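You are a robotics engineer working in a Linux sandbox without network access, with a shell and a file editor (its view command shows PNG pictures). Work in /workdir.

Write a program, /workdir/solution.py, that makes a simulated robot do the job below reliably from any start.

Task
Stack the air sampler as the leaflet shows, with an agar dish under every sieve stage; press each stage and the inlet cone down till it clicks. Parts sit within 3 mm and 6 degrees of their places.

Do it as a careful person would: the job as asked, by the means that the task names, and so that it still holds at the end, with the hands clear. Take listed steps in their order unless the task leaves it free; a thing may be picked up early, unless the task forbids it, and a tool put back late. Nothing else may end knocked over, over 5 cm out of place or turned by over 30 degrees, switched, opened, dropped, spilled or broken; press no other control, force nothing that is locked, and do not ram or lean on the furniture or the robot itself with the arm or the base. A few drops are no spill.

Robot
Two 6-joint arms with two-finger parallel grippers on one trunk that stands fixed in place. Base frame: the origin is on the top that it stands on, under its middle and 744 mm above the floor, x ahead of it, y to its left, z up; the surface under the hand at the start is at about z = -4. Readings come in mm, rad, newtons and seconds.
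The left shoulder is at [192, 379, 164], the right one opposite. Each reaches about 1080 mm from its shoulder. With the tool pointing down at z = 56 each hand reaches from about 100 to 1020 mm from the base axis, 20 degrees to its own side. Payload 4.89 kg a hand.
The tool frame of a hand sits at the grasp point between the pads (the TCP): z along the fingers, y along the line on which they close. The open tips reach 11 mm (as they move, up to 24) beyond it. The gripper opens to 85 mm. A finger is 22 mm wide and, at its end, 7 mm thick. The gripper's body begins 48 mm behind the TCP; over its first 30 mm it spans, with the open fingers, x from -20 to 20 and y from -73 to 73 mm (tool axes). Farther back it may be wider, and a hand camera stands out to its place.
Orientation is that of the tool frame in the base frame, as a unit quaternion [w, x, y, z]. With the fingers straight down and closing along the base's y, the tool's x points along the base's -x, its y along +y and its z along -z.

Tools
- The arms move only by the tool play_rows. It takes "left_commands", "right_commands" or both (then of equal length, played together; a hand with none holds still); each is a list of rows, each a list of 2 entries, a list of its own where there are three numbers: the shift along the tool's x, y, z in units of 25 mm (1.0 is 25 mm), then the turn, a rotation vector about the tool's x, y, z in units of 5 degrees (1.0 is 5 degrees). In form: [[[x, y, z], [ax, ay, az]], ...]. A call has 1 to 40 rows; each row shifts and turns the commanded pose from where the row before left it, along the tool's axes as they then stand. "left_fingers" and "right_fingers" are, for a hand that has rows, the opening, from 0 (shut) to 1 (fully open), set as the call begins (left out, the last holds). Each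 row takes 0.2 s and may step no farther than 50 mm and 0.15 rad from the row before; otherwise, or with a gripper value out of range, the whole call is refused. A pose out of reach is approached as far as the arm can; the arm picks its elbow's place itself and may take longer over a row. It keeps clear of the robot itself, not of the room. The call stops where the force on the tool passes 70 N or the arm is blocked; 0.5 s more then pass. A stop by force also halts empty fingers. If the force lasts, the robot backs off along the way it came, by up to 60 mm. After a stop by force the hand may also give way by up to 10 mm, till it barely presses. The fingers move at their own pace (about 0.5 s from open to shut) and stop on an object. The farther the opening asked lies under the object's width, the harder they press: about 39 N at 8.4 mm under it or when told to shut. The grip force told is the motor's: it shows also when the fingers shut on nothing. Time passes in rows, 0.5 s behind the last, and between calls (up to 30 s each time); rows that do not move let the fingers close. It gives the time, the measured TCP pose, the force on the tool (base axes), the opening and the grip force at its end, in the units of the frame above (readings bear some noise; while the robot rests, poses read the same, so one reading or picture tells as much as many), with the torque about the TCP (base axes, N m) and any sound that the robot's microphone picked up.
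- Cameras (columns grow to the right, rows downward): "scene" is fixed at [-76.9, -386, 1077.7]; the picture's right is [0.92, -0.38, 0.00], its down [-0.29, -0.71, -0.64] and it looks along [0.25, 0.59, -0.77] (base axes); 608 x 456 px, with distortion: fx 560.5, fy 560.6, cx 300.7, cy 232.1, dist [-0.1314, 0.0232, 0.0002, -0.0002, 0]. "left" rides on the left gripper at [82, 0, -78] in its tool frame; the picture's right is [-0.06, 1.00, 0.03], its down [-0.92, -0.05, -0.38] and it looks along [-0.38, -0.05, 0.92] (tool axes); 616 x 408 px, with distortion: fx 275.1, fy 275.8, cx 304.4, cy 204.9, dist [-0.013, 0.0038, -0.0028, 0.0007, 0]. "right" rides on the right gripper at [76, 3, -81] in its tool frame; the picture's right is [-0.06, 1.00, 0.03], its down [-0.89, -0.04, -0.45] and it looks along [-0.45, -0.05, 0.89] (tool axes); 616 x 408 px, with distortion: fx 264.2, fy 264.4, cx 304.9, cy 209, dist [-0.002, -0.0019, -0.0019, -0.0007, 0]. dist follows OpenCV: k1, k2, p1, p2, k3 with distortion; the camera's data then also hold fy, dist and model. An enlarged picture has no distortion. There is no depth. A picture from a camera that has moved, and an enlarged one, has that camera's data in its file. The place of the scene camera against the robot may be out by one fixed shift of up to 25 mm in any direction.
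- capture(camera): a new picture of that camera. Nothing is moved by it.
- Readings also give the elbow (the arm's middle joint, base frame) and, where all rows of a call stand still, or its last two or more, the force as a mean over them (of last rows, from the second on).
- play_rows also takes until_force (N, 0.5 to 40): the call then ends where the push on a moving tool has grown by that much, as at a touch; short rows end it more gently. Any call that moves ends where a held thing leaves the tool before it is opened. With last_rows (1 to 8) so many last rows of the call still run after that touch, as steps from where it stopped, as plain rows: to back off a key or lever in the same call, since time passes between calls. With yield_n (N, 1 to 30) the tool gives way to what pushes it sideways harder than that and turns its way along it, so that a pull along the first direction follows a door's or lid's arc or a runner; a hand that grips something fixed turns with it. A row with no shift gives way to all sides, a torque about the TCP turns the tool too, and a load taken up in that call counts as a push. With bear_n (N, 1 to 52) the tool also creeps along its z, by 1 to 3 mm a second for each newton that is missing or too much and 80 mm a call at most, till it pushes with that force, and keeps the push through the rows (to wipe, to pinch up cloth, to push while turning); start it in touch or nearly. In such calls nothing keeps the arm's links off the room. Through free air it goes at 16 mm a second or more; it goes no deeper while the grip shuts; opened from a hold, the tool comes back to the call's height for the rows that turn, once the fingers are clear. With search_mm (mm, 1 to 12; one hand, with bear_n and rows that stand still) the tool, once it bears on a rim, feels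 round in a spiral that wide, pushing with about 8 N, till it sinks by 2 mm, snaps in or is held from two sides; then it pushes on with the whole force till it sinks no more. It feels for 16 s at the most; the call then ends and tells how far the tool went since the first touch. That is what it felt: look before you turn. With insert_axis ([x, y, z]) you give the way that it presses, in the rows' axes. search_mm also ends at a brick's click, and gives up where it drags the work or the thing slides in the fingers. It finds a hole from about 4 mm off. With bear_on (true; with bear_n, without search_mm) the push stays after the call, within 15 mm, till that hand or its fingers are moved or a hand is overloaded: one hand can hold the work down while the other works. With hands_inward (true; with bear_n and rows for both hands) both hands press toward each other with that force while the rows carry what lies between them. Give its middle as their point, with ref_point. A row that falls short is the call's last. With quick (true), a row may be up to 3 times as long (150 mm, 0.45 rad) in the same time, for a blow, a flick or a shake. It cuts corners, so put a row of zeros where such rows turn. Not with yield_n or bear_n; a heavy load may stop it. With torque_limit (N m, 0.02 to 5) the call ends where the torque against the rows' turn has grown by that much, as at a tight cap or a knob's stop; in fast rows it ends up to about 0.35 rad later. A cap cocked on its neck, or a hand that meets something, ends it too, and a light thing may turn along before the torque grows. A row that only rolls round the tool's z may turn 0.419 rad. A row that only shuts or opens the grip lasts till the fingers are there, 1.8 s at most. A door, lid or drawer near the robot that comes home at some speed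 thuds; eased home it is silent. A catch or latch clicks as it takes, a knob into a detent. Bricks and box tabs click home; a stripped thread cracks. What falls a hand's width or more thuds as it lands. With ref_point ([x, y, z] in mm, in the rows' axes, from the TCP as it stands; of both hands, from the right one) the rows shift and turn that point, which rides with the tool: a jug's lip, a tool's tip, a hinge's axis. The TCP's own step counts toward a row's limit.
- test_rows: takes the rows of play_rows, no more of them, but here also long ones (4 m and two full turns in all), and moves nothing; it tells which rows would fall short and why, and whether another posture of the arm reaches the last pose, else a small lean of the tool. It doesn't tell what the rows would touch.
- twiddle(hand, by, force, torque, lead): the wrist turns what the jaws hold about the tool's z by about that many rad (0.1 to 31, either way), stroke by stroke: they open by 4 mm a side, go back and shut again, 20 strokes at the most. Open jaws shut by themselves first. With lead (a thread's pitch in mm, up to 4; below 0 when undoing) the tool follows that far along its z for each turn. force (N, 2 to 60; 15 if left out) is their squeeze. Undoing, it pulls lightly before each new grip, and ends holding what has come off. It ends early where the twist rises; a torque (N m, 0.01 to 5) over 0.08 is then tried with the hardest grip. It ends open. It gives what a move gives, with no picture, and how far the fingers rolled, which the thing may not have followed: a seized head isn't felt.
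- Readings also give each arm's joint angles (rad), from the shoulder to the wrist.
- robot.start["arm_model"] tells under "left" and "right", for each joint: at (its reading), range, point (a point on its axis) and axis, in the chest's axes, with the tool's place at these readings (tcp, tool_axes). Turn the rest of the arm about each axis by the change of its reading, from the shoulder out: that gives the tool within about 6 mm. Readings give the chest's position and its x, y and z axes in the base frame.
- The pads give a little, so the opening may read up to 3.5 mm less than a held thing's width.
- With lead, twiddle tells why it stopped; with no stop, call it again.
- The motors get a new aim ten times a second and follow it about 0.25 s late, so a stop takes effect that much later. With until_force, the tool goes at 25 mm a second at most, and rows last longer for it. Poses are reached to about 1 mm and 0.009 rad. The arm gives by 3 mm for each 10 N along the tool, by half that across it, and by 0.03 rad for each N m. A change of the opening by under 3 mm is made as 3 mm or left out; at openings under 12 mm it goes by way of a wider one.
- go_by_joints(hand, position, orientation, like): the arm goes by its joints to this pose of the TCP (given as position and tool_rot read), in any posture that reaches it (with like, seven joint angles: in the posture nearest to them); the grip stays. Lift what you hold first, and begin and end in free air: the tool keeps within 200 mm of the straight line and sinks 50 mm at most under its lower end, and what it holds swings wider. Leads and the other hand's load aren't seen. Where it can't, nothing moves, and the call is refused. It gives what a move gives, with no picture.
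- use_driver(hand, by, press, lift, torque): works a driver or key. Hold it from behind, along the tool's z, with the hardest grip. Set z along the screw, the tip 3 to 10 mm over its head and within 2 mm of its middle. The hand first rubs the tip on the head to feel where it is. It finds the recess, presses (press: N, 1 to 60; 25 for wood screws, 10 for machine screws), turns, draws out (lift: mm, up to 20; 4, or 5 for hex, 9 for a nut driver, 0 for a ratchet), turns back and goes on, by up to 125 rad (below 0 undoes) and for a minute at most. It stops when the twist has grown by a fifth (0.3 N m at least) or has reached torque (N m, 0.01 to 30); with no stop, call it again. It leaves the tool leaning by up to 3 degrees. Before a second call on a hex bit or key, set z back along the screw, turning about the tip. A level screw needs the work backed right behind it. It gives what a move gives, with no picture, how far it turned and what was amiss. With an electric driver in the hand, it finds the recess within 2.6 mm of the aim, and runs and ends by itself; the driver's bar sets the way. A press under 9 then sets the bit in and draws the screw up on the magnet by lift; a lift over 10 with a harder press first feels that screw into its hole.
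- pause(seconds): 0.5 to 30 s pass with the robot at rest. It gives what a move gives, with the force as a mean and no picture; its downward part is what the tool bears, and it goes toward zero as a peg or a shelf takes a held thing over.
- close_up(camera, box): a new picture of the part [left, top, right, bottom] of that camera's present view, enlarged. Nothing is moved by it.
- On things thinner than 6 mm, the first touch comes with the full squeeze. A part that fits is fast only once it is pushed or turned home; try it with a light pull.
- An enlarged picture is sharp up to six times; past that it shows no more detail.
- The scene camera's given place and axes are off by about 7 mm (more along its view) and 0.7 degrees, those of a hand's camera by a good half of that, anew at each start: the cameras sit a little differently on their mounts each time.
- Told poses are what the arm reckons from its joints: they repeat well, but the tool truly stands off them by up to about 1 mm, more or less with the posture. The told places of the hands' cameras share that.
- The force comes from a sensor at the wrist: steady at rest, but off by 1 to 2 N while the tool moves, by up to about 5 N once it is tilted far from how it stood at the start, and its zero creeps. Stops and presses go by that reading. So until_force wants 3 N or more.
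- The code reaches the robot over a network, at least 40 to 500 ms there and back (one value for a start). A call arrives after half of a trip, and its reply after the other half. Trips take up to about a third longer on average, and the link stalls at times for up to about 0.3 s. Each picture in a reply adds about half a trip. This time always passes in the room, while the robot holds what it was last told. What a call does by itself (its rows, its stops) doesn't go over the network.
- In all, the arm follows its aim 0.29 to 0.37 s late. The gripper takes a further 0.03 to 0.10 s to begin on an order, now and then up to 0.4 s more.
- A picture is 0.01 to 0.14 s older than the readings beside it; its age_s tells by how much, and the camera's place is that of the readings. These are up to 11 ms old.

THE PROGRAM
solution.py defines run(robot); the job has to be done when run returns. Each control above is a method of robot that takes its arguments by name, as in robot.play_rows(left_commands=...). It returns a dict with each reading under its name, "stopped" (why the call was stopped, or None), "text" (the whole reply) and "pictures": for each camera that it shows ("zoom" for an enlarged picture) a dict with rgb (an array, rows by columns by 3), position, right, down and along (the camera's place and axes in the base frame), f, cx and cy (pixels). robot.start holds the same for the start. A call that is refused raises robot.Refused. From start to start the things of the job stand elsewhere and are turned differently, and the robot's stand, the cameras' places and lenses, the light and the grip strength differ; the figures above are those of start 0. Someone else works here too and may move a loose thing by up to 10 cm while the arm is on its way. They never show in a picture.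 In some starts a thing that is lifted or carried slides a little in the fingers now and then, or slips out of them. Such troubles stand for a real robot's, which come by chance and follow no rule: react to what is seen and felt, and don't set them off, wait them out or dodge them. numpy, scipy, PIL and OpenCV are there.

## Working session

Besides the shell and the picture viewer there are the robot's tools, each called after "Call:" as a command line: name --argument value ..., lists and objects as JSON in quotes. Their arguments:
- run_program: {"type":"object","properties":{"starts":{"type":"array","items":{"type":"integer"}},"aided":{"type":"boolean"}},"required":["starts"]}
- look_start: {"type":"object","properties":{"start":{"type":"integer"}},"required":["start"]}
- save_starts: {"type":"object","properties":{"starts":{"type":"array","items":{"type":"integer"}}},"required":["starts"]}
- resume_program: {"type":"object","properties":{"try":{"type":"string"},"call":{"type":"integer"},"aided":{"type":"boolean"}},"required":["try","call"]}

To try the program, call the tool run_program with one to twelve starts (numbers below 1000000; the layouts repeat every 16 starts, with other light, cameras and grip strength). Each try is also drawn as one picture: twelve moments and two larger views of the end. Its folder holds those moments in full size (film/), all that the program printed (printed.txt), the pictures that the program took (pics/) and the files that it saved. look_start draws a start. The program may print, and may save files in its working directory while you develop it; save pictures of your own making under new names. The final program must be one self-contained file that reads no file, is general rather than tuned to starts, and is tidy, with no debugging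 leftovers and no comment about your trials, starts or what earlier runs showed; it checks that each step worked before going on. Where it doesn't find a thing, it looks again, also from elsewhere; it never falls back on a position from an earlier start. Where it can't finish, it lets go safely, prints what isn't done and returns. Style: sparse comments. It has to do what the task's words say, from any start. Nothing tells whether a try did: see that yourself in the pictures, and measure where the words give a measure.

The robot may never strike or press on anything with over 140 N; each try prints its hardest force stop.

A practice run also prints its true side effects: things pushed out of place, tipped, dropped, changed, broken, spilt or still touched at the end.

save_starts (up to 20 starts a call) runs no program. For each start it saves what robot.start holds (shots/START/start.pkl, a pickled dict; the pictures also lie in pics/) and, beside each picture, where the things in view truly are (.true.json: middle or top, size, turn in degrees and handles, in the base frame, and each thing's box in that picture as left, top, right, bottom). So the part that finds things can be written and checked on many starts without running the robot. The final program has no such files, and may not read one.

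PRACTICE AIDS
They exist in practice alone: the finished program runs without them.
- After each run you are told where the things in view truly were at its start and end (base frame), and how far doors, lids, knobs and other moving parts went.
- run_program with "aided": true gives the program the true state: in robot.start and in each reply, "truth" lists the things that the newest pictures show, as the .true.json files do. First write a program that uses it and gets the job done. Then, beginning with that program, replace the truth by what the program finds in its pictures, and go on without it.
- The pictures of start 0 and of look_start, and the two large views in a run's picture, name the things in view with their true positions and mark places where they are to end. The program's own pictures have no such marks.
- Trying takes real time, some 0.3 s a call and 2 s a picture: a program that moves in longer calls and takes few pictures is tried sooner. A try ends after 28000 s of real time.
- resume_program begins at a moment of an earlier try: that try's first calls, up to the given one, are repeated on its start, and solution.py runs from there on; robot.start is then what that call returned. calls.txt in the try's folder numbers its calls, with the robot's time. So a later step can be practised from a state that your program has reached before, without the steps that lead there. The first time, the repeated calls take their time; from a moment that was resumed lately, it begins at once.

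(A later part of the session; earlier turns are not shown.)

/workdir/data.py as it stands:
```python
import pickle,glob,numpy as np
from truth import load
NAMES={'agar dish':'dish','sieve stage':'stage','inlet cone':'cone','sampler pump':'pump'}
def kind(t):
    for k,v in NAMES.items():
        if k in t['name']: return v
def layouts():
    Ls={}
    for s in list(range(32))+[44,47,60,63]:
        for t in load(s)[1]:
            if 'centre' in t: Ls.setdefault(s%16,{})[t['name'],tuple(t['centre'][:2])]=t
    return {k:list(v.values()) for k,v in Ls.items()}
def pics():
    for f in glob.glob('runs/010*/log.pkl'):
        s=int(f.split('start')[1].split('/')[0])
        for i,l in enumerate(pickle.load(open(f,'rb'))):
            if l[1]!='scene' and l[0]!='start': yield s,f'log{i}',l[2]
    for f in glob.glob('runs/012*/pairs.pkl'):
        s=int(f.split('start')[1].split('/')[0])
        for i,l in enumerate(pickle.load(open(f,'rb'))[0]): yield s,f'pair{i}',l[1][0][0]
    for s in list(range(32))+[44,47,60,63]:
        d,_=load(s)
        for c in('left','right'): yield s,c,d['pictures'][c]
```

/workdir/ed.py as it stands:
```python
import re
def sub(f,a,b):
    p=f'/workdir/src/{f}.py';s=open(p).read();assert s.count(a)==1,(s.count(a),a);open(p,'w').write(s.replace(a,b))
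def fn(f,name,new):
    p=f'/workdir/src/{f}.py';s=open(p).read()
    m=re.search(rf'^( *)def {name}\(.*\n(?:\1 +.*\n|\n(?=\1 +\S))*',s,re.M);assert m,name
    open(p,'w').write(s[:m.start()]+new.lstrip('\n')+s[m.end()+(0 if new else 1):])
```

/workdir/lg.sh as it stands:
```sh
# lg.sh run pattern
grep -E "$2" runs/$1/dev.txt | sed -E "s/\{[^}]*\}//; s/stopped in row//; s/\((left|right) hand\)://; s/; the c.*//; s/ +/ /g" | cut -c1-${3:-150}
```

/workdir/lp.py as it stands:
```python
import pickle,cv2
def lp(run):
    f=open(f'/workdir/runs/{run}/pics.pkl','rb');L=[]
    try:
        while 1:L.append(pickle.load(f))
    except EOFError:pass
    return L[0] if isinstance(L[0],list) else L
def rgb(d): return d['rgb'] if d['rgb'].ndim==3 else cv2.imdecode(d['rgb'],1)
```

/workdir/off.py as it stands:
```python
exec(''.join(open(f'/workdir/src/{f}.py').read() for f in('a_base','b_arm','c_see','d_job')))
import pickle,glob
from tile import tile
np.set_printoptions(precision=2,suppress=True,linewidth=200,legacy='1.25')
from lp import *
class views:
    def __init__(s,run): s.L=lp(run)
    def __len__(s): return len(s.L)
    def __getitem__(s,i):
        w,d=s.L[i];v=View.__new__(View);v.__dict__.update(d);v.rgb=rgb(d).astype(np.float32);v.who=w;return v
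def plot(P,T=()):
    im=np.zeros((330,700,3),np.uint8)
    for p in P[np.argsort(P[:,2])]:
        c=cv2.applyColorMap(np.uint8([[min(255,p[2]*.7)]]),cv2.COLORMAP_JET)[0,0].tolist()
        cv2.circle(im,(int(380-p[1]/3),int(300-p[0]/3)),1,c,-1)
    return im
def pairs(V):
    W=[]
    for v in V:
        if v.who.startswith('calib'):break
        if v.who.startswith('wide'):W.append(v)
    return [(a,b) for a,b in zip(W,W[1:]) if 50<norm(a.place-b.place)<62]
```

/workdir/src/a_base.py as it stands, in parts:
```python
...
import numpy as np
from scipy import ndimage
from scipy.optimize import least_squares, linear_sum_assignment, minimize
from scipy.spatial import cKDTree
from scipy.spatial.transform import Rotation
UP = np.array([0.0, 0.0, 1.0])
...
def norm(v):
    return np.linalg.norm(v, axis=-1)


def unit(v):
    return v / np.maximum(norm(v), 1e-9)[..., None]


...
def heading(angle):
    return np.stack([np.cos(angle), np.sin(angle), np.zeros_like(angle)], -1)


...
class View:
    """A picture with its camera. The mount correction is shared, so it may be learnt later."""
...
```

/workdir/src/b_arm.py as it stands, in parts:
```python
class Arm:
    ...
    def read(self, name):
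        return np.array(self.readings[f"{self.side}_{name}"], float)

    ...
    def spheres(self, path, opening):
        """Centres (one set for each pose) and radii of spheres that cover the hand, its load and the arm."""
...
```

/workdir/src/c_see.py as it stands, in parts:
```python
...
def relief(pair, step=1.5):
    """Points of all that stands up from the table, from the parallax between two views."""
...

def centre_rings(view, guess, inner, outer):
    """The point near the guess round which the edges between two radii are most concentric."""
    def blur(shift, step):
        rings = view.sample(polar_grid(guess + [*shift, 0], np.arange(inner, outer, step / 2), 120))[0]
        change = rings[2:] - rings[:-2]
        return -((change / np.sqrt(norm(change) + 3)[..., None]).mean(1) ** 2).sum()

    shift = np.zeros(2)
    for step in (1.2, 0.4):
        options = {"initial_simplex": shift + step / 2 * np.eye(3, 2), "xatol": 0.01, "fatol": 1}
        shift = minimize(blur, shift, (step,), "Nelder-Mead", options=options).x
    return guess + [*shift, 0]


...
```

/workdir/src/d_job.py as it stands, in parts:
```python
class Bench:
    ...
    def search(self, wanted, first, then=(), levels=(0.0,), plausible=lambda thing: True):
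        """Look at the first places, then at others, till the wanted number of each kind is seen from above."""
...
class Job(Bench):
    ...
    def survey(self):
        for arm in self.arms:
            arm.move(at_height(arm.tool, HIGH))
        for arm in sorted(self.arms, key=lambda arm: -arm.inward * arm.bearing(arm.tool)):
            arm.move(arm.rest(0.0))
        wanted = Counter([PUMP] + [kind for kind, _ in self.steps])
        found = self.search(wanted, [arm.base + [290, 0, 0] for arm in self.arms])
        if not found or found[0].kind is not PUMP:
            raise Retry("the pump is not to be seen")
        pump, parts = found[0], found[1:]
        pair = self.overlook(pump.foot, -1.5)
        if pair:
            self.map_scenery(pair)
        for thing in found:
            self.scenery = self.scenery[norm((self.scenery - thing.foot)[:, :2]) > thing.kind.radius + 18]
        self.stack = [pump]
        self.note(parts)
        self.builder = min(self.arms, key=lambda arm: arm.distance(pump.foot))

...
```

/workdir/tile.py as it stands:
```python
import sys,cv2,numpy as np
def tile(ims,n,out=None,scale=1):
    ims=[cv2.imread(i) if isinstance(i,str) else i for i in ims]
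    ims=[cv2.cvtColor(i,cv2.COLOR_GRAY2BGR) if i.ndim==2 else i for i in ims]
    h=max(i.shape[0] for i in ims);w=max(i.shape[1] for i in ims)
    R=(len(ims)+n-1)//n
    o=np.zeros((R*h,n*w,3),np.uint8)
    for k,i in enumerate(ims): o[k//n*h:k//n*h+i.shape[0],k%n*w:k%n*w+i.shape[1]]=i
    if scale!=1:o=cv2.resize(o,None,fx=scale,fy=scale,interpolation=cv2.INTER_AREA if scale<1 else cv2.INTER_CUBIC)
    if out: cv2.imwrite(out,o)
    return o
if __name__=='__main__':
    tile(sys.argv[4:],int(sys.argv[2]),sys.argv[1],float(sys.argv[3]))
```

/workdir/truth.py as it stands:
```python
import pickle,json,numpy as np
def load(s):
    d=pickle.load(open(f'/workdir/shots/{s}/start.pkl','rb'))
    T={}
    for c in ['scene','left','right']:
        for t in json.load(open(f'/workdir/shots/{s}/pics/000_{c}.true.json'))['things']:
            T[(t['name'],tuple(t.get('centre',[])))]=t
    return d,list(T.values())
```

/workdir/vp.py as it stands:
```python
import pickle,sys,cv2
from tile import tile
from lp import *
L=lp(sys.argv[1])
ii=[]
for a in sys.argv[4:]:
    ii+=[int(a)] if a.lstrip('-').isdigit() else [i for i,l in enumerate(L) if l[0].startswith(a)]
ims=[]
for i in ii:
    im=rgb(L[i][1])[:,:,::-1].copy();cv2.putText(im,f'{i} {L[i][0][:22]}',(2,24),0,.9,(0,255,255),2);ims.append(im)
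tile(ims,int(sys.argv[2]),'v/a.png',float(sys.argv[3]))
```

```bash
cd /workdir && sort -k4 -n /tmp/mem.log | tail -1; for s in 0 6 9 12 14 15; do echo == $s; sh lg.sh 016_start$s "CAL|REAL"; sh lg.sh 016_start$s "RIM" | awk '{printf "%s ",$4}'; echo; sh lg.sh 016_start$s "FLOOR" | awk '{printf "%s:%s/%s ",substr($2,1,1),$3,$4}'; echo;  sh lg.sh 016_start$s "ROUND" | sed 's/.*\] \[/[/' | tr '\n' ' '; echo; done; sh lg.sh 016_start15 . 190 | grep -B12 -A6 "fingers' way" | head -30
```

```text
== 0
CAL left 0.9663 [-0.77 -1.09 -1.03 0.01 0.02 0.2 ] [325.22 449.48 3.94]
REAL 699.3610980510712
-8.19 1.18 0.08 0.98 -0.22 1.13 0.03 1.03 0.13 1.19 -0.11 1.08 -0.02 1.21 -0.39 
d:-0.17/1.34 p:-0.16/0.9 d:-0.37/1.58 b:-0.03/0.64 d:-0.31/0.76 g:-0.44/0.34 d:-0.27/0.42 y:-0.11/0.67 d:-0.33/0.66 o:-4.01/1.0 d:-0.17/0.84 r:-0.18/0.81 r:-0.08/0.57 c:-0.33/0.97 
[ 0.49 -0.19] [ 0.6 -0.14] [-0.79 0.43] [-0.76 0.41] [0.05 0.1 ] [0.05 0.09] [0.73 0.28] [0.65 0.25] [-0.72 0.21] [-0.71 0.2 ] [-0. 0.02] [-0.05 -0.01] 
== 6
CAL left 0.9333 [ 1.65 -3.08 -7.16 0.17 -0.28 -0.04] [307.24 407.53 0.31]
REAL 646.6893601417542
-2.57 1.15 -0.25 1.2 -0.1 1.11 -0.09 
d:2.3/0.85 p:2.36/1.28 d:2.37/1.07 b:2.2/1.39 d:2.48/1.26 g:2.09/1.34 d:2.23/1.53 d:110.35/0.29 d:109.94/0.0 
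[-0.32 -0.19] [-0.28 -0.2 ] [0.17 0.78] [0.27 0.68] [0.11 0.74] [0.13 0.74] 
== 9
CAL right 0.9994 [ 0.5 -0.87 -4.7 0.32 -0.49 0.54] [355.12 -18.34 -7.49]
CAL left 1.0058 [-2.65 -0.6 3.87 0.05 -0.83 -0.23] [438.56 280.02 -5.51]
REAL 1015.5329840183258
-1.43 1.25 -0.05 0.78 -0.22 0.98 -0.22 1.25 0.45 1.11 -0.19 1.15 -0.15 1.29 -0.11 
d:-5.18/-0.02 p:-5.3/0.79 d:-5.13/0.81 b:-5.04/0.83 d:-4.52/0.8 d:-9.32/-0.19 g:-5.3/1.03 d:-4.65/1.12 d:-8.85/0.11 d:113.17/-0.23 y:-5.64/6.02 d:-4.53/0.85 d:-8.99/0.31 o:-4.71/0.21 o:-5.24/0.5 d:-4.04/1.21 d:-9.07/0.21 r:-5.92/5.59 c:-5.24/0.04 
[0.08 0.13] [0.09 0.14] [0.06 0.21] [0.07 0.28] [0. 0.09] [-0. 0.1] [0.07 0.07] [0.08 0.08] [ 0.11 -0.05] [ 0.15 -0.06] [0.1 0.04] [-0.77 1.71] 
== 12
CAL right 0.934 [ 1.4 -1.15 -8.82 0.16 -0.08 -0.62] [ 511.07 -496.51 -9.37]
REAL 787.0238108634949
1.66 1.28 -0.02 1.02 -0.18 1.18 -0.12 1.02 -0.08 0.82 -0.28 0.92 -0.18 1.39 -0.01 
d:-3.61/1.72 p:-6.14/7.39 d:-3.94/1.69 b:-3.95/1.9 d:-3.74/1.45 g:-3.95/1.19 d:-3.58/1.52 d:-7.77/2.01 y:-3.95/2.02 d:-2.94/1.99 d:-7.37/1.49 o:-4.04/1.45 d:-3.0/2.36 d:-3.69/2.05 r:-5.65/6.7 c:-3.0/1.92 c:-7.62/-0.18 
[0.07 0.01] [0.49 0.16] [ 0.02 -0.01] [-0. -0.09] [0.02 0.01] [0.04 0.06] [ 0.05 -0.01] [ 0.04 -0.02] [ 0.03 -0.01] [ 0.06 -0.01] [0.03 0.01] [ 0.04 -0.01] 
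== 14
CAL left 0.9439 [-4.46 1.07 1.39 -1.22 0.2 -0.21] [375.92 87.21 0.9 ]
REAL 519.6592507362366
-5.88 1.42 0.02 
d:-1.28/0.69 p:-0.29/2.48 p:-4.32/1.2 d:-1.53/1.18 
[ 0.05 -0.31] [ 0.13 -0.41] 
== 15
CAL right 0.9937 [-0.46 -1.59 -8.25 -0.6 -0.89 -0.13] [ 351.54 -128.03 1.73]
CAL left 0.9927 [ 1.08 1.37 -3.83 0.47 -0.39 -0.11] [314.31 133.75 0.02]
REAL 939.1470012664795
-4.53 1.11 0.01 0.87 0.27 0.62 -0.28 1.01 -0.29 1.17 -0.13 1.01 0.01 0.97 -0.43 
d:1.01/1.32 p:1.47/2.07 p:-2.93/2.83 d:0.98/2.89 b:-1.68/1.88 d:1.29/1.73 g:0.85/2.17 d:2.48/2.3 d:-2.64/0.89 y:0.51/2.73 d:-0.58/2.51 d:0.83/1.74 o:0.48/1.68 d:2.89/1.53 d:-2.76/0.59 r:0.19/1.38 r:1.15/2.44 c:1.25/0.69 
[0.11 0.03] [0.12 0.05] [-0.37 0.77] [-0.36 0.72] [-0.03 0.07] [-0.3 0.6] [-0.21 0.55] [-0.23 0.31] [-0.23 0.52] [-0. 0.02] [-0.65 0.63] [-0.64 0.6 ] 
 526 r move<try_go<overlook 8 [ 405.6 -295.4 380.2 0.43 0.15] F [-0.2 0.1 0. ] w 39.2 0.0 
 527 r move<try_go<overlook 2 [ 383. -243.8 380.3 0.43 0.15] F [ 0.1 -0.2 0. ] w 39.2 0.1 
BARE [ 354.26 -363.96 -2.79]
APPR right dish None
APPR right dish [ 204.44 -514.45 27.48 5.5 0.3 ]
APPR right dish [ 358.09 -366.16 24.48 5.76 0.3 ]
 534 r fingers<pick 2 [ 383.1 -244. 380.2 0.43 0.15] F [-0.1 -0.1 0. ] w 54.5 0.1 
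 538 r move<go<pick 16 [ 244.5 -560.2 64.4 -0.79 0.3 ] F [ 0. -1.2 0.4] w 54.5 0.0 
TRACE 76 dish [ 201.32 -511.33 8.16] [ 200.43 -515.35 8.16] 0.988 [1. 0.]
MEAS dish [ 200.41 -515.36 -0.74]
 541 r move<pick 6 [ 203.3 -518.4 39.8 -0.79 0.3 ] F [-1. -0.6 0. ] w 54.5 0.0 
 543 r feel<straddle 15 [ 203.9 -519.1 28.9 -0.79 0.31] F [ 1. -0.9 0.9] w 54.0 0.0 9 touch; the 
!! straddle something is in the fingers' way
!! pick something is in the fingers' way
 545 r move<let_go 4 [ 203.4 -518.6 74.1 -0.79 0.3 ] F [-0.9 -0.8 -0.3] w 54.5 0.0 
 548 r move<try_go<overlook 11 [ 399.1 -560.8 380.2 -0.31 0.15] F [-0.7 -0.2 0.6] w 54.5 0.0 
 550 r move<try_go<overlook 2 [ 416.8 -508. 380. -0.31 0.15] F [-0.1 -0.8 -0.9] w 54.5 0.0 
 spot 78 dish [(199, -514, 0.96), (203, -417, 0.94)]
 spot 78 dish []
 spot 78 dish []sort: cannot read: /tmp/mem.log: No such file or directory
```

```bash
cd /workdir && sh lg.sh 016_start6 . 170 | grep -B24 -A3 -m1 "FLOOR dish 110" | grep -v spot| head -0;  sh lg.sh 016_start6 . 170 | awk '/FLOOR dish 2.23/{f=1} f' | grep -v -E "spot|overlook|APPR" | head -90
```

```text
FLOOR dish 2.23 1.53
 363 l fingers<pick 2 [308.4 185.8 30.3 -0.01 -0.01] F [ 0.1 0.1 -0.8] w 34.8 18.0 
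 365 l move<pick 3 [308.1 186.1 65. -0.01 -0.01] F [ 0.5 -0.2 -0.7] w 34.8 18.4 
HOLD [ 0.12 0. 28.07]
 368 l move<go<find_seat 9 [379.1 440.4 177.2 0.53 0.05] F [-0.1 -0.3 -0.8] w 34.8 18.4 
TRACE 53 stage [306.59 407.36 111.31] [306.82 407.84 111.31] 0.925 [ 1. 140.54]
MEAS green [306.82 407.84 87.04]
 370 l move<put_on 5 [307.4 408.4 176.8 0.53 0. ] F [ 0.4 0. -0.3] w 34.8 17.8 
 372 l move<settle<lower 2 [306.7 407.8 147.4 0.53 -0.01] F [-0.1 -0.1 0. ] w 34.8 17.6 
 374 l feel<lower<put_on 9 [307.2 407.7 135.2 0.53 0. ] F [ 0.3 -0.1 0.7] w 34.8 18.4 9 touch
 376 l fingers<put_on 2 [307.2 407.7 135.2 0.53 0. ] F [ 0.1 -0.2 0.4] w 51.3 0.1 
 377 l move<put_on 3 [306.5 407.6 159.7 0.53 0.01] F [ 0. -0.3 -0.7] w 51.3 0.0 
 379 l move<go<finish 3 [379.3 441. 176.5 0.52 0.04] F [ 0.1 -0.8 -0.7] w 51.3 0.1 
TRACE 55 dish [306.82 407.84 114.58] [306.76 407.85 114.58] 1.079 [1. 0.]
MEAS dish [306.76 407.84 127.61]
 381 l move<let_go 4 [378.5 440.3 221.6 0.53 0.04] F [-0.3 -0.2 -0.9] w 51.3 0.0 
SEARCH [('dish', 211, 187, 0.98, 0), ('dish', 130, 187, 0.97, 0), ('dish', 306, 406, 0.93, 0)]
 397 l move<go<finish 9 [378. 441.6 177.5 0.52 0.04] F [0.2 0.5 0.2] w 51.3 0.1 
TRACE 60 dish [306.8 406.71 118.78] [306.51 407.73 118.78] 1.049 [1. 0.]
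MEAS dish [306.42 407.71 127.67]
 399 l fingers<pick 2 [377.7 441.4 177.7 0.52 0.04] F [ 0.1 0. -0.1] w 51.3 0.2 
 400 l move<go<pick 1 [378.9 441.5 192.9 0.53 0.04] F [ 0.1 0. -0.6] w 51.3 0.1 
TRACE 61 dish [306.42 407.71 135.14] [306.93 407.95 135.14] 0.835 [1. 0.]
MEAS dish [306.94 407.9 110.35]
 404 l move<pick 9 [307.1 407.8 150.5 0.53 0.01] F [ 0.2 -0.3 0. ] w 51.3 0.2 
 406 l feel<straddle 7 [307.1 407.9 138.6 0.52 -0. ] F [ 0.2 -0.2 0.1] w 51.3 0.1 
 407 l move<straddle 1 [307. 407.9 138.5 0.53 -0. ] F [0.1 0. 0.2] w 51.3 0.0 
FLOOR dish 110.35 0.29
 409 l fingers<pick 2 [307. 407.9 138.5 0.53 -0. ] F [ 0.4 -0.2 0.3] w 34.8 18.1 
 410 l feel<pick 5 [307.1 407.3 146.7 0.53 -0. ] F [ 0. -0.4 -0.9] w 34.8 17.6 
 412 l move<pick 3 [307. 408.7 173.3 0.53 -0. ] F [ 0. 0.2 -0.9] w 34.8 17.5 
HOLD [ 0.16 0. 28.15]
 414 l move<go<find_seat 3 [378.7 440.9 175.9 0.53 0.05] F [-0.2 -0.4 -0.5] w 34.8 17.3 
TRACE 63 stage [306.82 407.84 111.31] [306.82 407.55 111.31] 0.924 [ 1. 140.71]
MEAS green [306.82 407.55 86.88]
 416 l move<put_on 5 [306.8 407.5 175.9 0.53 -0. ] F [ 0.7 -0.1 -0.2] w 34.8 17.4 
 418 l move<settle<lower 2 [306.9 407.6 147.3 0.53 -0. ] F [-0.2 0. 0. ] w 34.8 18.3 
 420 l feel<lower<put_on 9 [306.6 407.5 138.8 0.53 -0. ] F [0.4 0. 0.6] w 34.8 17.6 7 touch
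 422 l put_on 7 [306.6 407.6 138.7 0.53 -0. ] F [-0.2 -0.5 3.2] w 34.8 18.0 
 423 l move<put_on 1 [306.8 407.5 145.4 0.53 -0. ] F [ 0. 0.1 -1. ] w 34.8 18.3 
 424 l move<settle<lower 1 [304.3 410.9 147.2 0.53 0. ] F [ 0.5 -0.2 -0.6] w 34.8 18.2 
 426 l feel<lower<put_on 8 [304.5 411.1 143. 0.53 -0. ] F [ 0.3 -0.1 0.5] w 34.8 17.5 5 touch
 427 l move<put_on 1 [304.5 411.1 149.3 0.53 0. ] F [ 0.5 0.1 -0.9] w 34.8 17.9 
 428 l move<settle<lower 1 [307.6 408.3 150. 0.53 -0. ] F [ 0.2 0. -0.4] w 34.8 17.4 
 429 l move<settle<lower 1 [306.9 407.6 151.2 0.53 -0. ] F [ 0.4 0.1 -0.5] w 34.8 18.0 
 431 l feel<lower<put_on 9 [306.9 407.7 138.5 0.53 0. ] F [ 0.3 -0.1 0. ] w 34.8 17.9 9 touch
 433 l fingers<put_on 2 [306.8 407.7 138.5 0.53 0. ] F [ 0.6 -0.3 -0.1] w 51.3 0.1 
 434 l move<put_on 3 [306.8 407.3 163.5 0.53 0. ] F [ 0. 0. -0.5] w 51.3 0.1 
 436 l move<go<finish 3 [378.6 441.3 175.8 0.53 0.05] F [-0.1 -0.3 -0.5] w 51.3 0.1 
TRACE 65 dish [306.82 407.55 114.58] [306.67 407.84 114.58] 1.077 [1. 0.]
MEAS dish [306.71 407.99 127.23]
 438 l move<let_go 4 [378.5 440.9 221.4 0.53 0.05] F [ 0.6 0. -1. ] w 51.3 0.0 
SEARCH [('dish', 211, 188, 0.98, 0), ('dish', 129, 187, 0.97, 0), ('dish', 306, 406, 0.93, 0)]
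 454 l move<go<finish 9 [377.4 440.5 177. 0.53 0.05] F [ 0.5 -0.2 0. ] w 51.3 0.0 
TRACE 70 dish [306.87 406.27 118.78] [306.68 407.63 118.78] 1.048 [1. 0.]
MEAS dish [306.6 407.54 127.51]
 456 l fingers<pick 2 [377.4 440.4 177.3 0.53 0.05] F [ 0.1 -0.2 -0.1] w 51.3 0.0 
 457 l move<go<pick 1 [378.8 440.6 193.2 0.53 0.04] F [ 0.3 0.3 -1. ] w 51.3 0.1 
TRACE 71 dish [306.6 407.54 134.98] [306.78 407.32 134.98] 0.95 [1. 0.]
MEAS dish [306.79 407.3 130.1 ]
 460 l move<pick 8 [306.8 407.8 170.1 0.52 0. ] F [0.5 0.1 0.2] w 51.3 0.1 
!! pick the dish is not where it was
 462 l move<let_go 4 [306.8 407.6 215.3 0.52 0. ] F [ 0.3 -0.1 -0.7] w 51.3 0.1 
SEARCH [('dish', 211, 187, 0.98, 0), ('dish', 129, 186, 0.97, 0), ('dish', 307, 406, 0.92, 0)]
 478 l move<go<finish 9 [379.8 439.8 175.8 0.52 0.04] F [ 0.7 -0.1 -0.3] w 51.3 0.1 
TRACE 77 dish [307.07 406.76 118.78] [306.69 407.56 118.78] 1.047 [1. 0.]
MEAS dish [306.75 407.5 127.22]
 480 l fingers<pick 2 [379.9 439.8 176.1 0.52 0.04] F [ 0.6 -0.2 -0.5] w 51.3 0.1 
 482 l move<go<pick 1 [378.6 440.6 192.4 0.53 0.04] F [ 0.5 0.1 -0.7] w 51.3 0.1 
TRACE 78 dish [306.75 407.5 134.68] [306.71 407.5 134.68] 0.951 [1. 0.]
MEAS dish [306.71 407.49 129.95]
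 484 l move<pick 8 [307. 407.5 170.9 0.53 0.01] F [0.3 0.3 0.3] w 51.3 0.0 
!! pick the dish is not where it was
 486 l move<let_go 4 [306.3 407.8 215.4 0.53 -0. ] F [ 0.2 0.2 -0.6] w 51.3 0.0 
SEARCH [('dish', 211, 188, 0.98, 0), ('dish', 130, 187, 0.97, 0), ('dish', 306, 406, 0.92, 0)]
 503 l move<go<finish 9 [378.8 441.8 176.4 0.52 0.05] F [ 0.2 -0.2 -0.2] w 51.3 0.0 
TRACE 84 dish [306.8 406.36 118.78] [306.53 407.54 118.78] 1.049 [1. 0.]
MEAS dish [306.56 407.66 127.59]
 505 l fingers<pick 2 [378.8 441.7 176.8 0.52 0.05] F [ 0.2 0. -0.4] w 51.3 0.1 
 506 l move<go<pick 1 [378.1 440.7 192.7 0.53 0.04] F [ 0.3 -0.2 -0.2] w 51.3 0.1 
TRACE 85 dish [306.56 407.66 135.06] [306.67 407.44 135.06] 0.946 [1. 0.]
MEAS dish [306.67 407.43 129.55]
 509 l move<pick 8 [306.9 407.3 170.1 0.53 0. ] F [0.5 0.2 0.3] w 51.3 0.0 
!! pick the dish is not where it was
 511 l move<let_go 4 [306.6 407.1 214.5 0.53 0. ] F [ 0.4 0.3 -0.6] w 51.3 0.1 
SEARCH [('dish', 211, 187, 0.98, 0), ('dish', 129, 187, 0.97, 0), ('dish', 306, 407, 0.92, 0)]
 527 l move<go<finish 9 [378.5 440.9 176.7 0.53 0.04] F [ 0.8 0.1 -0.3] w 51.3 0.0 
TRACE 91 dish [306.75 407.4 118.78] [306.7 407.66 118.78] 1.048 [1. 0.]
MEAS dish [306.68 407.53 127.43]
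 529 l fingers<pick 2 [378.5 440.8 176.9 0.53 0.04] F [ 0.6 0.1 -0.2] w 51.3 0.1 
```

```bash
cd /workdir && python3 vp.py 016_start6 3 0.55 55 61 72; cp v/a.png v/b.png; sh lg.sh 016_start9 "TRACE|MEAS|ROUND|!!" | grep -A3 -B0 -E "TRACE.*dish \[ ?35[45]\.[0-9]+ -1[0-9]\." | grep -E "dish|ROUND" | tail -28;  sh lg.sh 016_start14 "TRACE|MEAS|ROUND|!!|SEARCH" | sed -n 22,36p
```

```text
TRACE 59 dish [354.89 -18.45 116.2 ] [354.13 -16.59 116.2 ] 1.079 [1. 0.]
MEAS dish [354.23 -16.68 119.29]
TRACE 64 dish [355.32 -18.62 120.7 ] [354.03 -16.63 120.7 ] 1.049 [1. 0.]
MEAS dish [354.08 -16.72 119.63]
TRACE 65 dish [354.08 -16.72 127.62] [354.88 -18.05 127.62] 0.957 [1. 0.]
MEAS dish [354.93 -18.1 113.17]
TRACE 69 dish [354.77 -18.34 116.2 ] [353.97 -16.6 116.2 ] 1.085 [1. 0.]
MEAS dish [354. -16.77 120.04]
TRACE 74 dish [355.49 -18.05 120.7 ] [354.91 -18.36 120.7 ] 1.0 [1. 0.]
MEAS dish [354.91 -18.36 112.79]
ROUND [354.84 -18.43 112.71] [0.07 0.07]
TRACE 77 dish [354.91 -18.36 120.79] [355.16 -18.33 120.79] 1.0 [1. 0.]
MEAS dish [355.16 -18.33 112.89]
ROUND [355.08 -18.42 112.71] [0.08 0.08]
TRACE 88 dish [355.12 -18.42 136.24] [355.2 -18.44 136.24] 1.017 [1. 0.]
MEAS dish [355.18 -18.45 130.84]
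ROUND [355.07 -18.4 132.74] [ 0.11 -0.05]
TRACE 102 dish [355.18 -18.45 138.83] [355.01 -18.54 138.83] 1.004 [1. 0.]
MEAS dish [355.01 -18.54 131.6 ]
ROUND [354.86 -18.48 132.74] [ 0.15 -0.06]
TRACE 113 dish [354.98 -18.2 156.1 ] [354.3 -16.39 156.1 ] 1.082 [1. 0.]
MEAS dish [354.38 -16.46 159.6 ]
TRACE 116 dish [355.68 -18.91 160.6 ] [355.07 -18.32 160.6 ] 0.991 [1. 0.]
MEAS dish [355.07 -18.32 151.36]
ROUND [354.97 -18.36 152.61] [0.1 0.04]
TRACE 119 dish [355.07 -18.32 159.36] [354.08 -16.42 159.36] 1.075 [1. 0.]
MEAS dish [354.12 -16.52 163.15]
ROUND [354.89 -18.22 152.61] [-0.77 1.71]
ROUND [375.26 87.62 53.55] [ 0.13 -0.41]
TRACE 32 stage [375.26 87.62 72.42] [375.22 87.34 72.42] 0.941 [ 1. 265.24]
MEAS purple [375.21 87.35 48.86]
TRACE 33 dish [ 274.45 -185.56 5.57] [ 266.49 -182.75 5.57] 0.939 [1. 0.]
MEAS dish [ 266.45 -182.73 -2.69]
!! find_seat 5 the held thing left the tool
SEARCH [('dish', 386, -199, 0.97, 0), ('dish', 251, -261, 0.97, 0), ('dish', 385, -314, 0.97, 0), ('dish', 199, -291, 0.96, 0), ('dish', 324, -137, 0.
TRACE 37 dish [ 324.14 -137.21 5.57] [ 318.2 -128.68 5.57] 1.003 [1. 0.]
MEAS dish [ 318.68 -129.11 6.03]
!! pick the dish is not where it was
SEARCH [('dish', 386, -199, 0.97, 0), ('dish', 385, -314, 0.97, 0), ('dish', 200, -291, 0.97, 0), ('dish', 252, -260, 0.96, 0), ('dish', 324, -136, 0.
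TRACE 41 dish [ 324.54 -136.96 5.57] [ 318.55 -130.79 5.57] 0.906 [1. 0.]
MEAS dish [ 318.43 -130.55 -7.68]
!! pick the dish is not where it was
SEARCH [('dish', 385, -314, 0.97, 0), ('dish', 387, -199, 0.97, 0), ('dish', 200, -291, 0.96, 0), ('dish', 251, -260, 0.96, 0), ('dish', 324, -137, 0.
```

View /workdir/v/b.png

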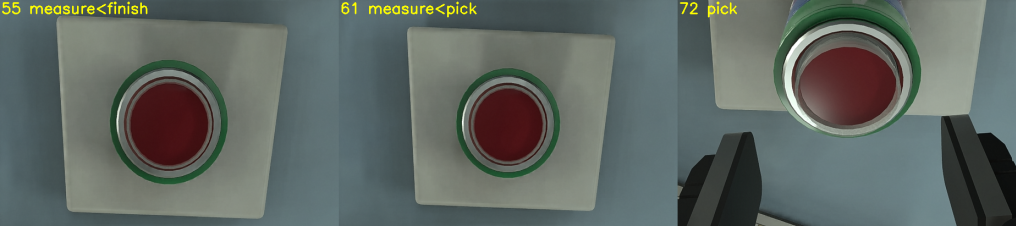

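```bash
cd /workdir && python3 vp.py 016_start14 3 0.55 37 38 41; cp v/a.png v/b.png; python3 vp.py 016_start9 3 0.55 59 119 65; python3 tile.py v/b.png 1 1 v/b.png v/a.png; sh lg.sh 016_start14 . 170 | grep -B3 -A3 -m1 "left the tool";  sh lg.sh 016_start15 . 200 | grep -B7 -A4 -E "70 N|force"|head -40; grep -n -i -E "70 N|passed" runs/016_start15/calls.txt | head -3
```

```text
 288 l move<pick 3 [ 266.7 -182.8 61.2 -1.05 0. ] F [ 1. 0.4 -1.2] w 36.4 21.1 
HOLD [ 0.38 -0. 27.83]
APPR left dish [375.21 87.35 100.26 5.76 0. ]
 291 l move<go<find_seat 10 [359.8 -84. 94.8 -0.81 0.05] F [ 0.6 0.7 -0.2] w 31.6 0.1 5 the held thing left the tool
!! find_seat 5 the held thing left the tool
 293 l move<let_go 4 [360. -84.1 139.9 -0.81 0.05] F [ 1.2 0.9 -1. ] w 31.6 0.0 
 301 l move<try_go<make_room 36 [259.6 731.9 377. 1. 0. ] F [ 1. 0.7 -0.2] w 31.6 0.1 
 446 r move<go<pick 3 [ 320.8 -350.2 62.3 -1.31 0.13] F [ 0. -0.1 -1. ] w 54.5 0.1 
TRACE 64 dish [ 304.47 -272.51 5.16] [ 306.09 -273.38 5.16] 0.988 [1. 0.]
MEAS dish [ 306.1 -273.38 -3.67]
 448 r move<pick 8 [ 306.6 -273.6 36.8 -1.31 -0. ] F [-0.6 0.1 -0.9] w 54.5 0.0 
 452 r feel<straddle 14 [ 306.5 -273.9 17.5 -1.31 0. ] F [ 0.1 -0.6 0.6] w 54.5 0.0 12 touch; the 
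 453 r move<straddle 1 [ 305.3 -273.4 24.8 -1.31 0. ] F [-1.1 0.1 -0.5] w 54.5 0.0 
FLOOR dish -2.64 0.89
 454 r fingers<pick 2 [ 305.6 -273.3 25.2 -1.31 0. ] F [-0.2 -0.2 0.4] w 38.0 11.6 1 the force on the tool passed its limit at 70 N (the reading 
 455 r move<pick 3 [ 305.7 -273.3 60.4 -1.31 0. ] F [-0.5 0.5 -0.7] w 38.0 11.3 
HOLD [-0.29 0. 27.84]
APPR right dish [ 351.31 -128.28 146.21 0.52 0. ]
 460 r move<go<find_seat 21 [421.5 -93.1 183.5 0.53 0.13] F [-0.1 -0.9 0. ] w 38.0 11.9 
```

View /workdir/v/b.png

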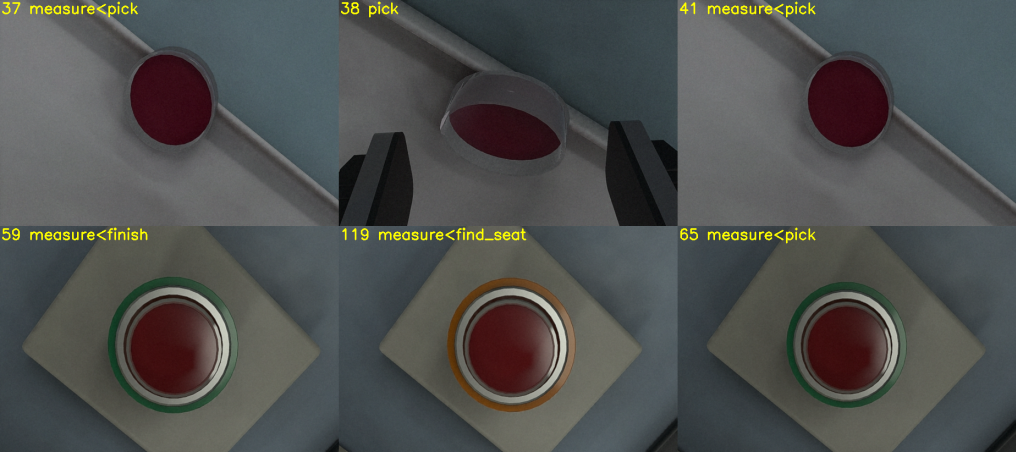

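```bash
cd /workdir && sed -n 100,101p runs/016_start12/calls.txt | cut -c1-250; grep -E "^ +454 " runs/016_start15/dev.txt | cut -c90-; python3 - <<'E'
from truth import load
for t in load(12)[1]:
    if 'leaflet' in t['name']: print(t)
from lp import *
L=lp('016_start12');print([(i,l[0][:30].replace('wide_view<overlook<','')) for i,l in enumerate(L) if l[0].startswith('wide')][::2])
E
ls runs/016_start12/film; python3 tile.py v/a.png 4 0.42 runs/016_start12/film/*.png
```

```text
100 112.0 s test_rows
101 112.2 s test_rows
.0 11.6 stopped in row 1 (right hand): the force on the tool passed its limit at 70 N (the reading 
{'name': 'sampler leaflet', 'centre': [286.0, -630.0, 115.0], 'size': [388.0, 178.0, 245.0], 'yaw': 132.0, 'tilt': 0, 'foot_top_z': [-7.0, 238.0], 'box': [319, -25, 634, 247]}
[(2, 'search'), (4, 'search'), (6, 'search'), (8, 'search'), (10, 'survey<prep'), (51, 'search'), (63, 'bare_place'), (77, 'bare_place'), (91, 'bare_place')]
00_0s.png
01_35s.png
02_59s.png
03_95s.png
04_136s.png
05_170s.png
06_237s.png
07_296s.png
08_410s.png
09_574s.png
10_637s.png
11_716s.png
```

View /workdir/v/a.png

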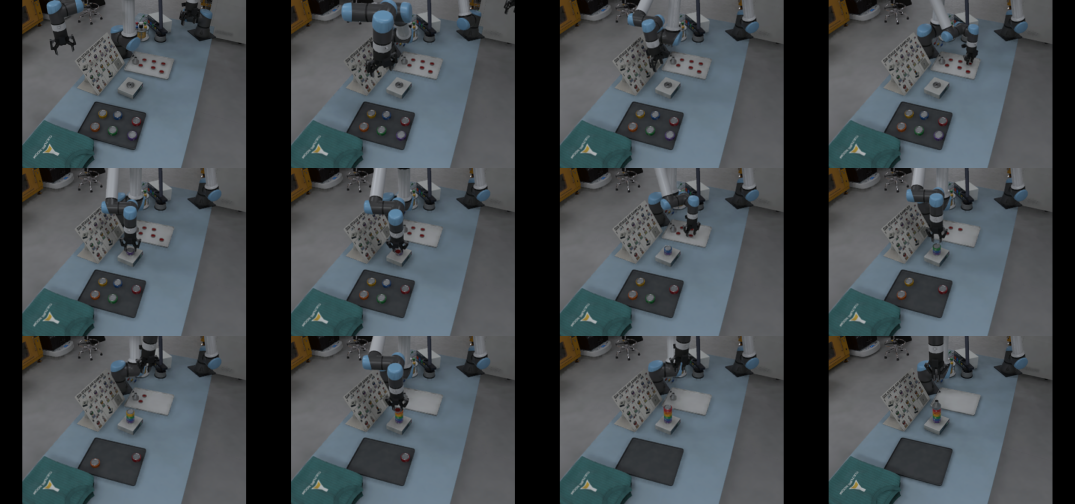

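```bash
cd /workdir && cat > t_leaf.py <<'E'
from off import *
from truth import load
import re,sys,glob
run=sys.argv[1];s=int(run.split('start')[1])
V=views(run);W=[]
for i in range(len(V)):
    if V.L[i][0].startswith('calib'):break
    if V.L[i][0].startswith('wide'):W.append(V[i])
P=np.concatenate([relief((a,b)) for a,b in zip(W,W[1:]) if 50<norm(a.place-b.place)<62])
d,T=load(s%16)
from data import layouts
t=[t for t in layouts()[s%16] if 'leaflet' in t['name']][0]
c=np.array(t['centre']);u=heading(np.radians(t['yaw']));v=heading(np.radians(t['yaw']+90))
Q=np.c_[(P-c)@u,(P-c)@v,P[:,2]];m=(abs(Q[:,0])<230)&(abs(Q[:,1])<130);Q=Q[m]
im=np.zeros((300,800,3),np.uint8)
for q in Q:
    cv2.circle(im,(int(240+q[0]),int(280-q[2])),2,(255,255,255),-1);cv2.circle(im,(int(640+q[1]),int(280-q[2])),2,(255,255,255),-1)
w,dp,h=t['size'];z0,z1=t['foot_top_z']
cv2.rectangle(im,(int(240-w/2),int(280-z1)),(int(240+w/2),int(280-z0)),(0,255,0));cv2.rectangle(im,(int(640-dp/2),int(280-z1)),(int(640+dp/2),int(280-z0)),(0,255,0))
cv2.imwrite('v/a.png',im)
k=np.polyfit(Q[Q[:,2]>60,2],Q[Q[:,2]>60,1],1);print(k)
L=np.array([c*[1,1,0]+a*u+np.polyval(k,z)*v+z*UP for a in np.linspace(-w/2,w/2,60) for z in np.linspace(z0,z1,50)])
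class R:
    start=d
    def capture(s,camera):return d
A={x[0]:Arm(R(),x,dict(d)) for x in('left','right')}
tl=cKDTree(L);tp=cKDTree(P);out=[]
for l in open(f'runs/{run}/dev.txt'):
    m=re.match(r' +(\d+) ([lr]) (\S+) .*?\[([^\]]*)\] F',l)
    if m:
        tool=np.array(m[4].split(),float);cs,r=A[m[2]].spheres(tool[None],70)
        g=tl.query(cs[0])[0]-r;out.append((round(g.min()),g.argmin(),len(r),round((tp.query(cs[0])[0]-r)[g.argmin()]),m[1],m[3],tool))
for o in sorted(out,key=lambda o:o[0])[:6]:print(*o)
fs=sorted(glob.glob(f'runs/{run}/film/*.png'));sv=View(d['pictures']['scene'],np.zeros(6))
E
python3 t_leaf.py 016_start12; cp v/a.png v/b.png; python3 t_leaf.py 015_start7; python3 tile.py v/b.png 1 0.8 v/b.png v/a.png
python3 - <<'E'
import cv2,glob,numpy as np
fs=sorted(glob.glob('/workdir/runs/016_start12/film/*.png'));I=[cv2.imread(f,0).astype(np.float32)[150:200,200:240] for f in fs]
print([(f.split('_')[-1],np.round(cv2.phaseCorrelate(I[0],i)[0],1).tolist()) for f,i in zip(fs,I)])
E
```

```text
[  0.38 -57.44]
-17 33 55 48 683 feel<straddle [ 353.2  -490.      9.     -0.26   -0.  ]
-12 33 55 54 685 fingers<pick [ 353.6  -490.     17.7    -0.26    0.  ]
-11 33 55 53 684 move<straddle [ 353.5  -490.     17.3    -0.26    0.01]
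8 33 55 57 435 feel<set_down<bring_within_reach [ 368.4 -452.6   20.6    2.1    0.3]
8 33 55 57 436 fingers<set_down<bring_within_reach [ 368.4 -452.6   20.5    2.1    0.3]
9 33 55 56 453 feel<straddle [ 370.3  -456.8    13.4    -2.62   -0.  ]
[('0s.png', [0.0, 0.0]), ('35s.png', [-0.2, -0.0]), ('59s.png', [-0.0, 0.0]), ('95s.png', [0.1, -0.0]), ('136s.png', [0.0, 0.0]), ('170s.png', [-0.0, -0.0]), ('237s.png', [0.1, 0.0]), ('296s.png', [0.0, 0.0]), ('410s.png', [0.0, 0.0]), ('574s.png', [-1.4, 0.6]), ('637s.png', [-1.3, 0.6]), ('716s.png', [-1.5, -0.3])]Traceback (most recent call last):
  File "/workdir/t_leaf.py", line 12, in <module>
    t=[t for t in layouts()[s%16] if 'leaflet' in t['name']][0]
      ~~~~~~~~~~~~~~~~~~~~~~~~~~~~~~~~~~~~~~~~~~~~~~~~~~~~~~^^^
IndexError: list index out of range
```

View /workdir/v/b.png

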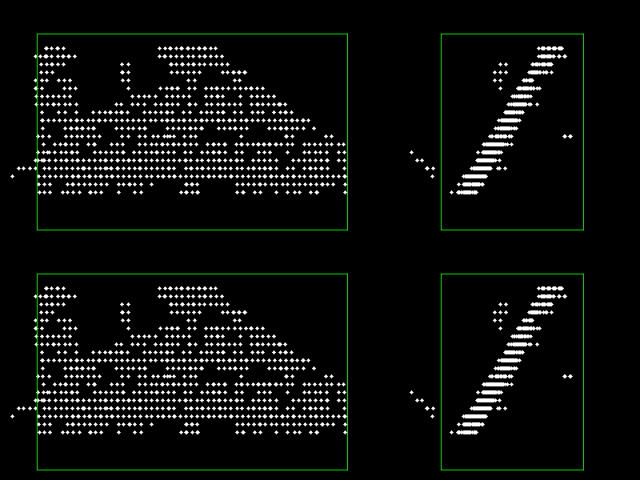

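```bash
cd /workdir && python3 - <<'E'
from ed import *
sub('c_see','''def centre_rings(''','''def whole_board(points):
    """The full rectangle of the largest steep plane among the points, since blank margins show no parallax."""
    if len(points) < 100:
        return np.empty((0, 3))
    a, b, c = np.random.default_rng(0).choice(points, (3, 3000))
    normals = unit(np.cross(b - a, c - a))
    planes = (abs((points - p) @ n) < 12 for p, n in zip(a, normals) if norm(n[:2]) > 0.8)
    board = points[max(planes, key=np.sum, default=points[:, 2] > np.inf)]
    if len(board) < 80:
        return np.empty((0, 3))
    labels = fcluster(linkage(board[:, :2]), 45, "distance")
    board = board[labels == np.bincount(labels).argmax()]
    normal = np.linalg.eigh(np.cov(board.T))[1][:, 0]
    level = unit(np.cross(UP, normal))
    basis = np.array([level, np.cross(normal, level)])
    flat = (board - board.mean(0)) @ basis.T
    (left, bottom), (right, top) = flat.min(0) - 15, flat.max(0) + [15, 25]
    return board.mean(0) + np.mgrid[left:right:45j, bottom:top:28j].reshape(2, -1).T @ basis


def centre_rings(''')
sub('a_base','from scipy import ndimage\n','from scipy import ndimage\nfrom scipy.cluster.hierarchy import fcluster, linkage\n')
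sub('d_job','''        self.stack = [pump]
''','''        self.scenery = np.r_[self.scenery, whole_board(self.scenery[norm(self.scenery - pump.foot) < 520])]
        self.stack = [pump]
''')
E
cat > t_board.py <<'E'
from off import *
import sys,re
ims=[]
for run in sys.argv[1:]:
    V=views(run);W=[]
    for i in range(len(V)):
        if V.L[i][0].startswith('calib'):break
        if V.L[i][0].startswith('wide'):W.append(V[i])
    P=np.concatenate([relief((a,b)) for a,b in zip(W,W[1:]) if 50<norm(a.place-b.place)<62])
    P=P[(norm(P[:,:2]-[49,379])>120)&(norm(P[:,:2]-[49,-379])>120)]
    m=re.search(r"'pump', (-?\d+), (-?\d+)",open(f'runs/{run}/dev.txt').read());pump=np.array([int(m[1]),int(m[2]),0])
    B=whole_board(P[norm(P-pump)<520]);G=B.reshape(45,28,3)
    print(run,len(P),'mid',B.mean(0),'w',round(norm(G[0,0]-G[-1,0])),'top',round(B[:,2].max()),'slope',unit(G[0,-1]-G[0,0])[2].round(2),np.degrees(np.arctan2(*(G[-1,0]-G[0,0])[1::-1])).round())
E
python3 t_board.py 016_start{0,6,9,12,14,15} 015_start{2,7}
```

```text
016_start0 6987 mid [579.9  466.43 151.18] w 485 top 285 slope 0.87 94.0
016_start6 4270 mid [569.13 334.89 143.11] w 441 top 264 slope 0.87 91.0
016_start9 2665 mid [606.92 -30.01 149.24] w 490 top 277 slope 0.87 90.0
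016_start12 1470 mid [ 288.15 -631.25  134.63] w 417 top 247 slope 0.86 132.0
016_start14 3615 mid [607.05 130.09 146.61] w 450 top 269 slope 0.87 90.0
016_start15 3186 mid [615.69 -85.54 148.23] w 449 top 275 slope 0.86 97.0
015_start2 2212 mid [611.04 197.38 148.24] w 440 top 274 slope 0.87 96.0
015_start7 2028 mid [655.16 356.33 122.97] w 426 top 223 slope 0.87 82.0
```

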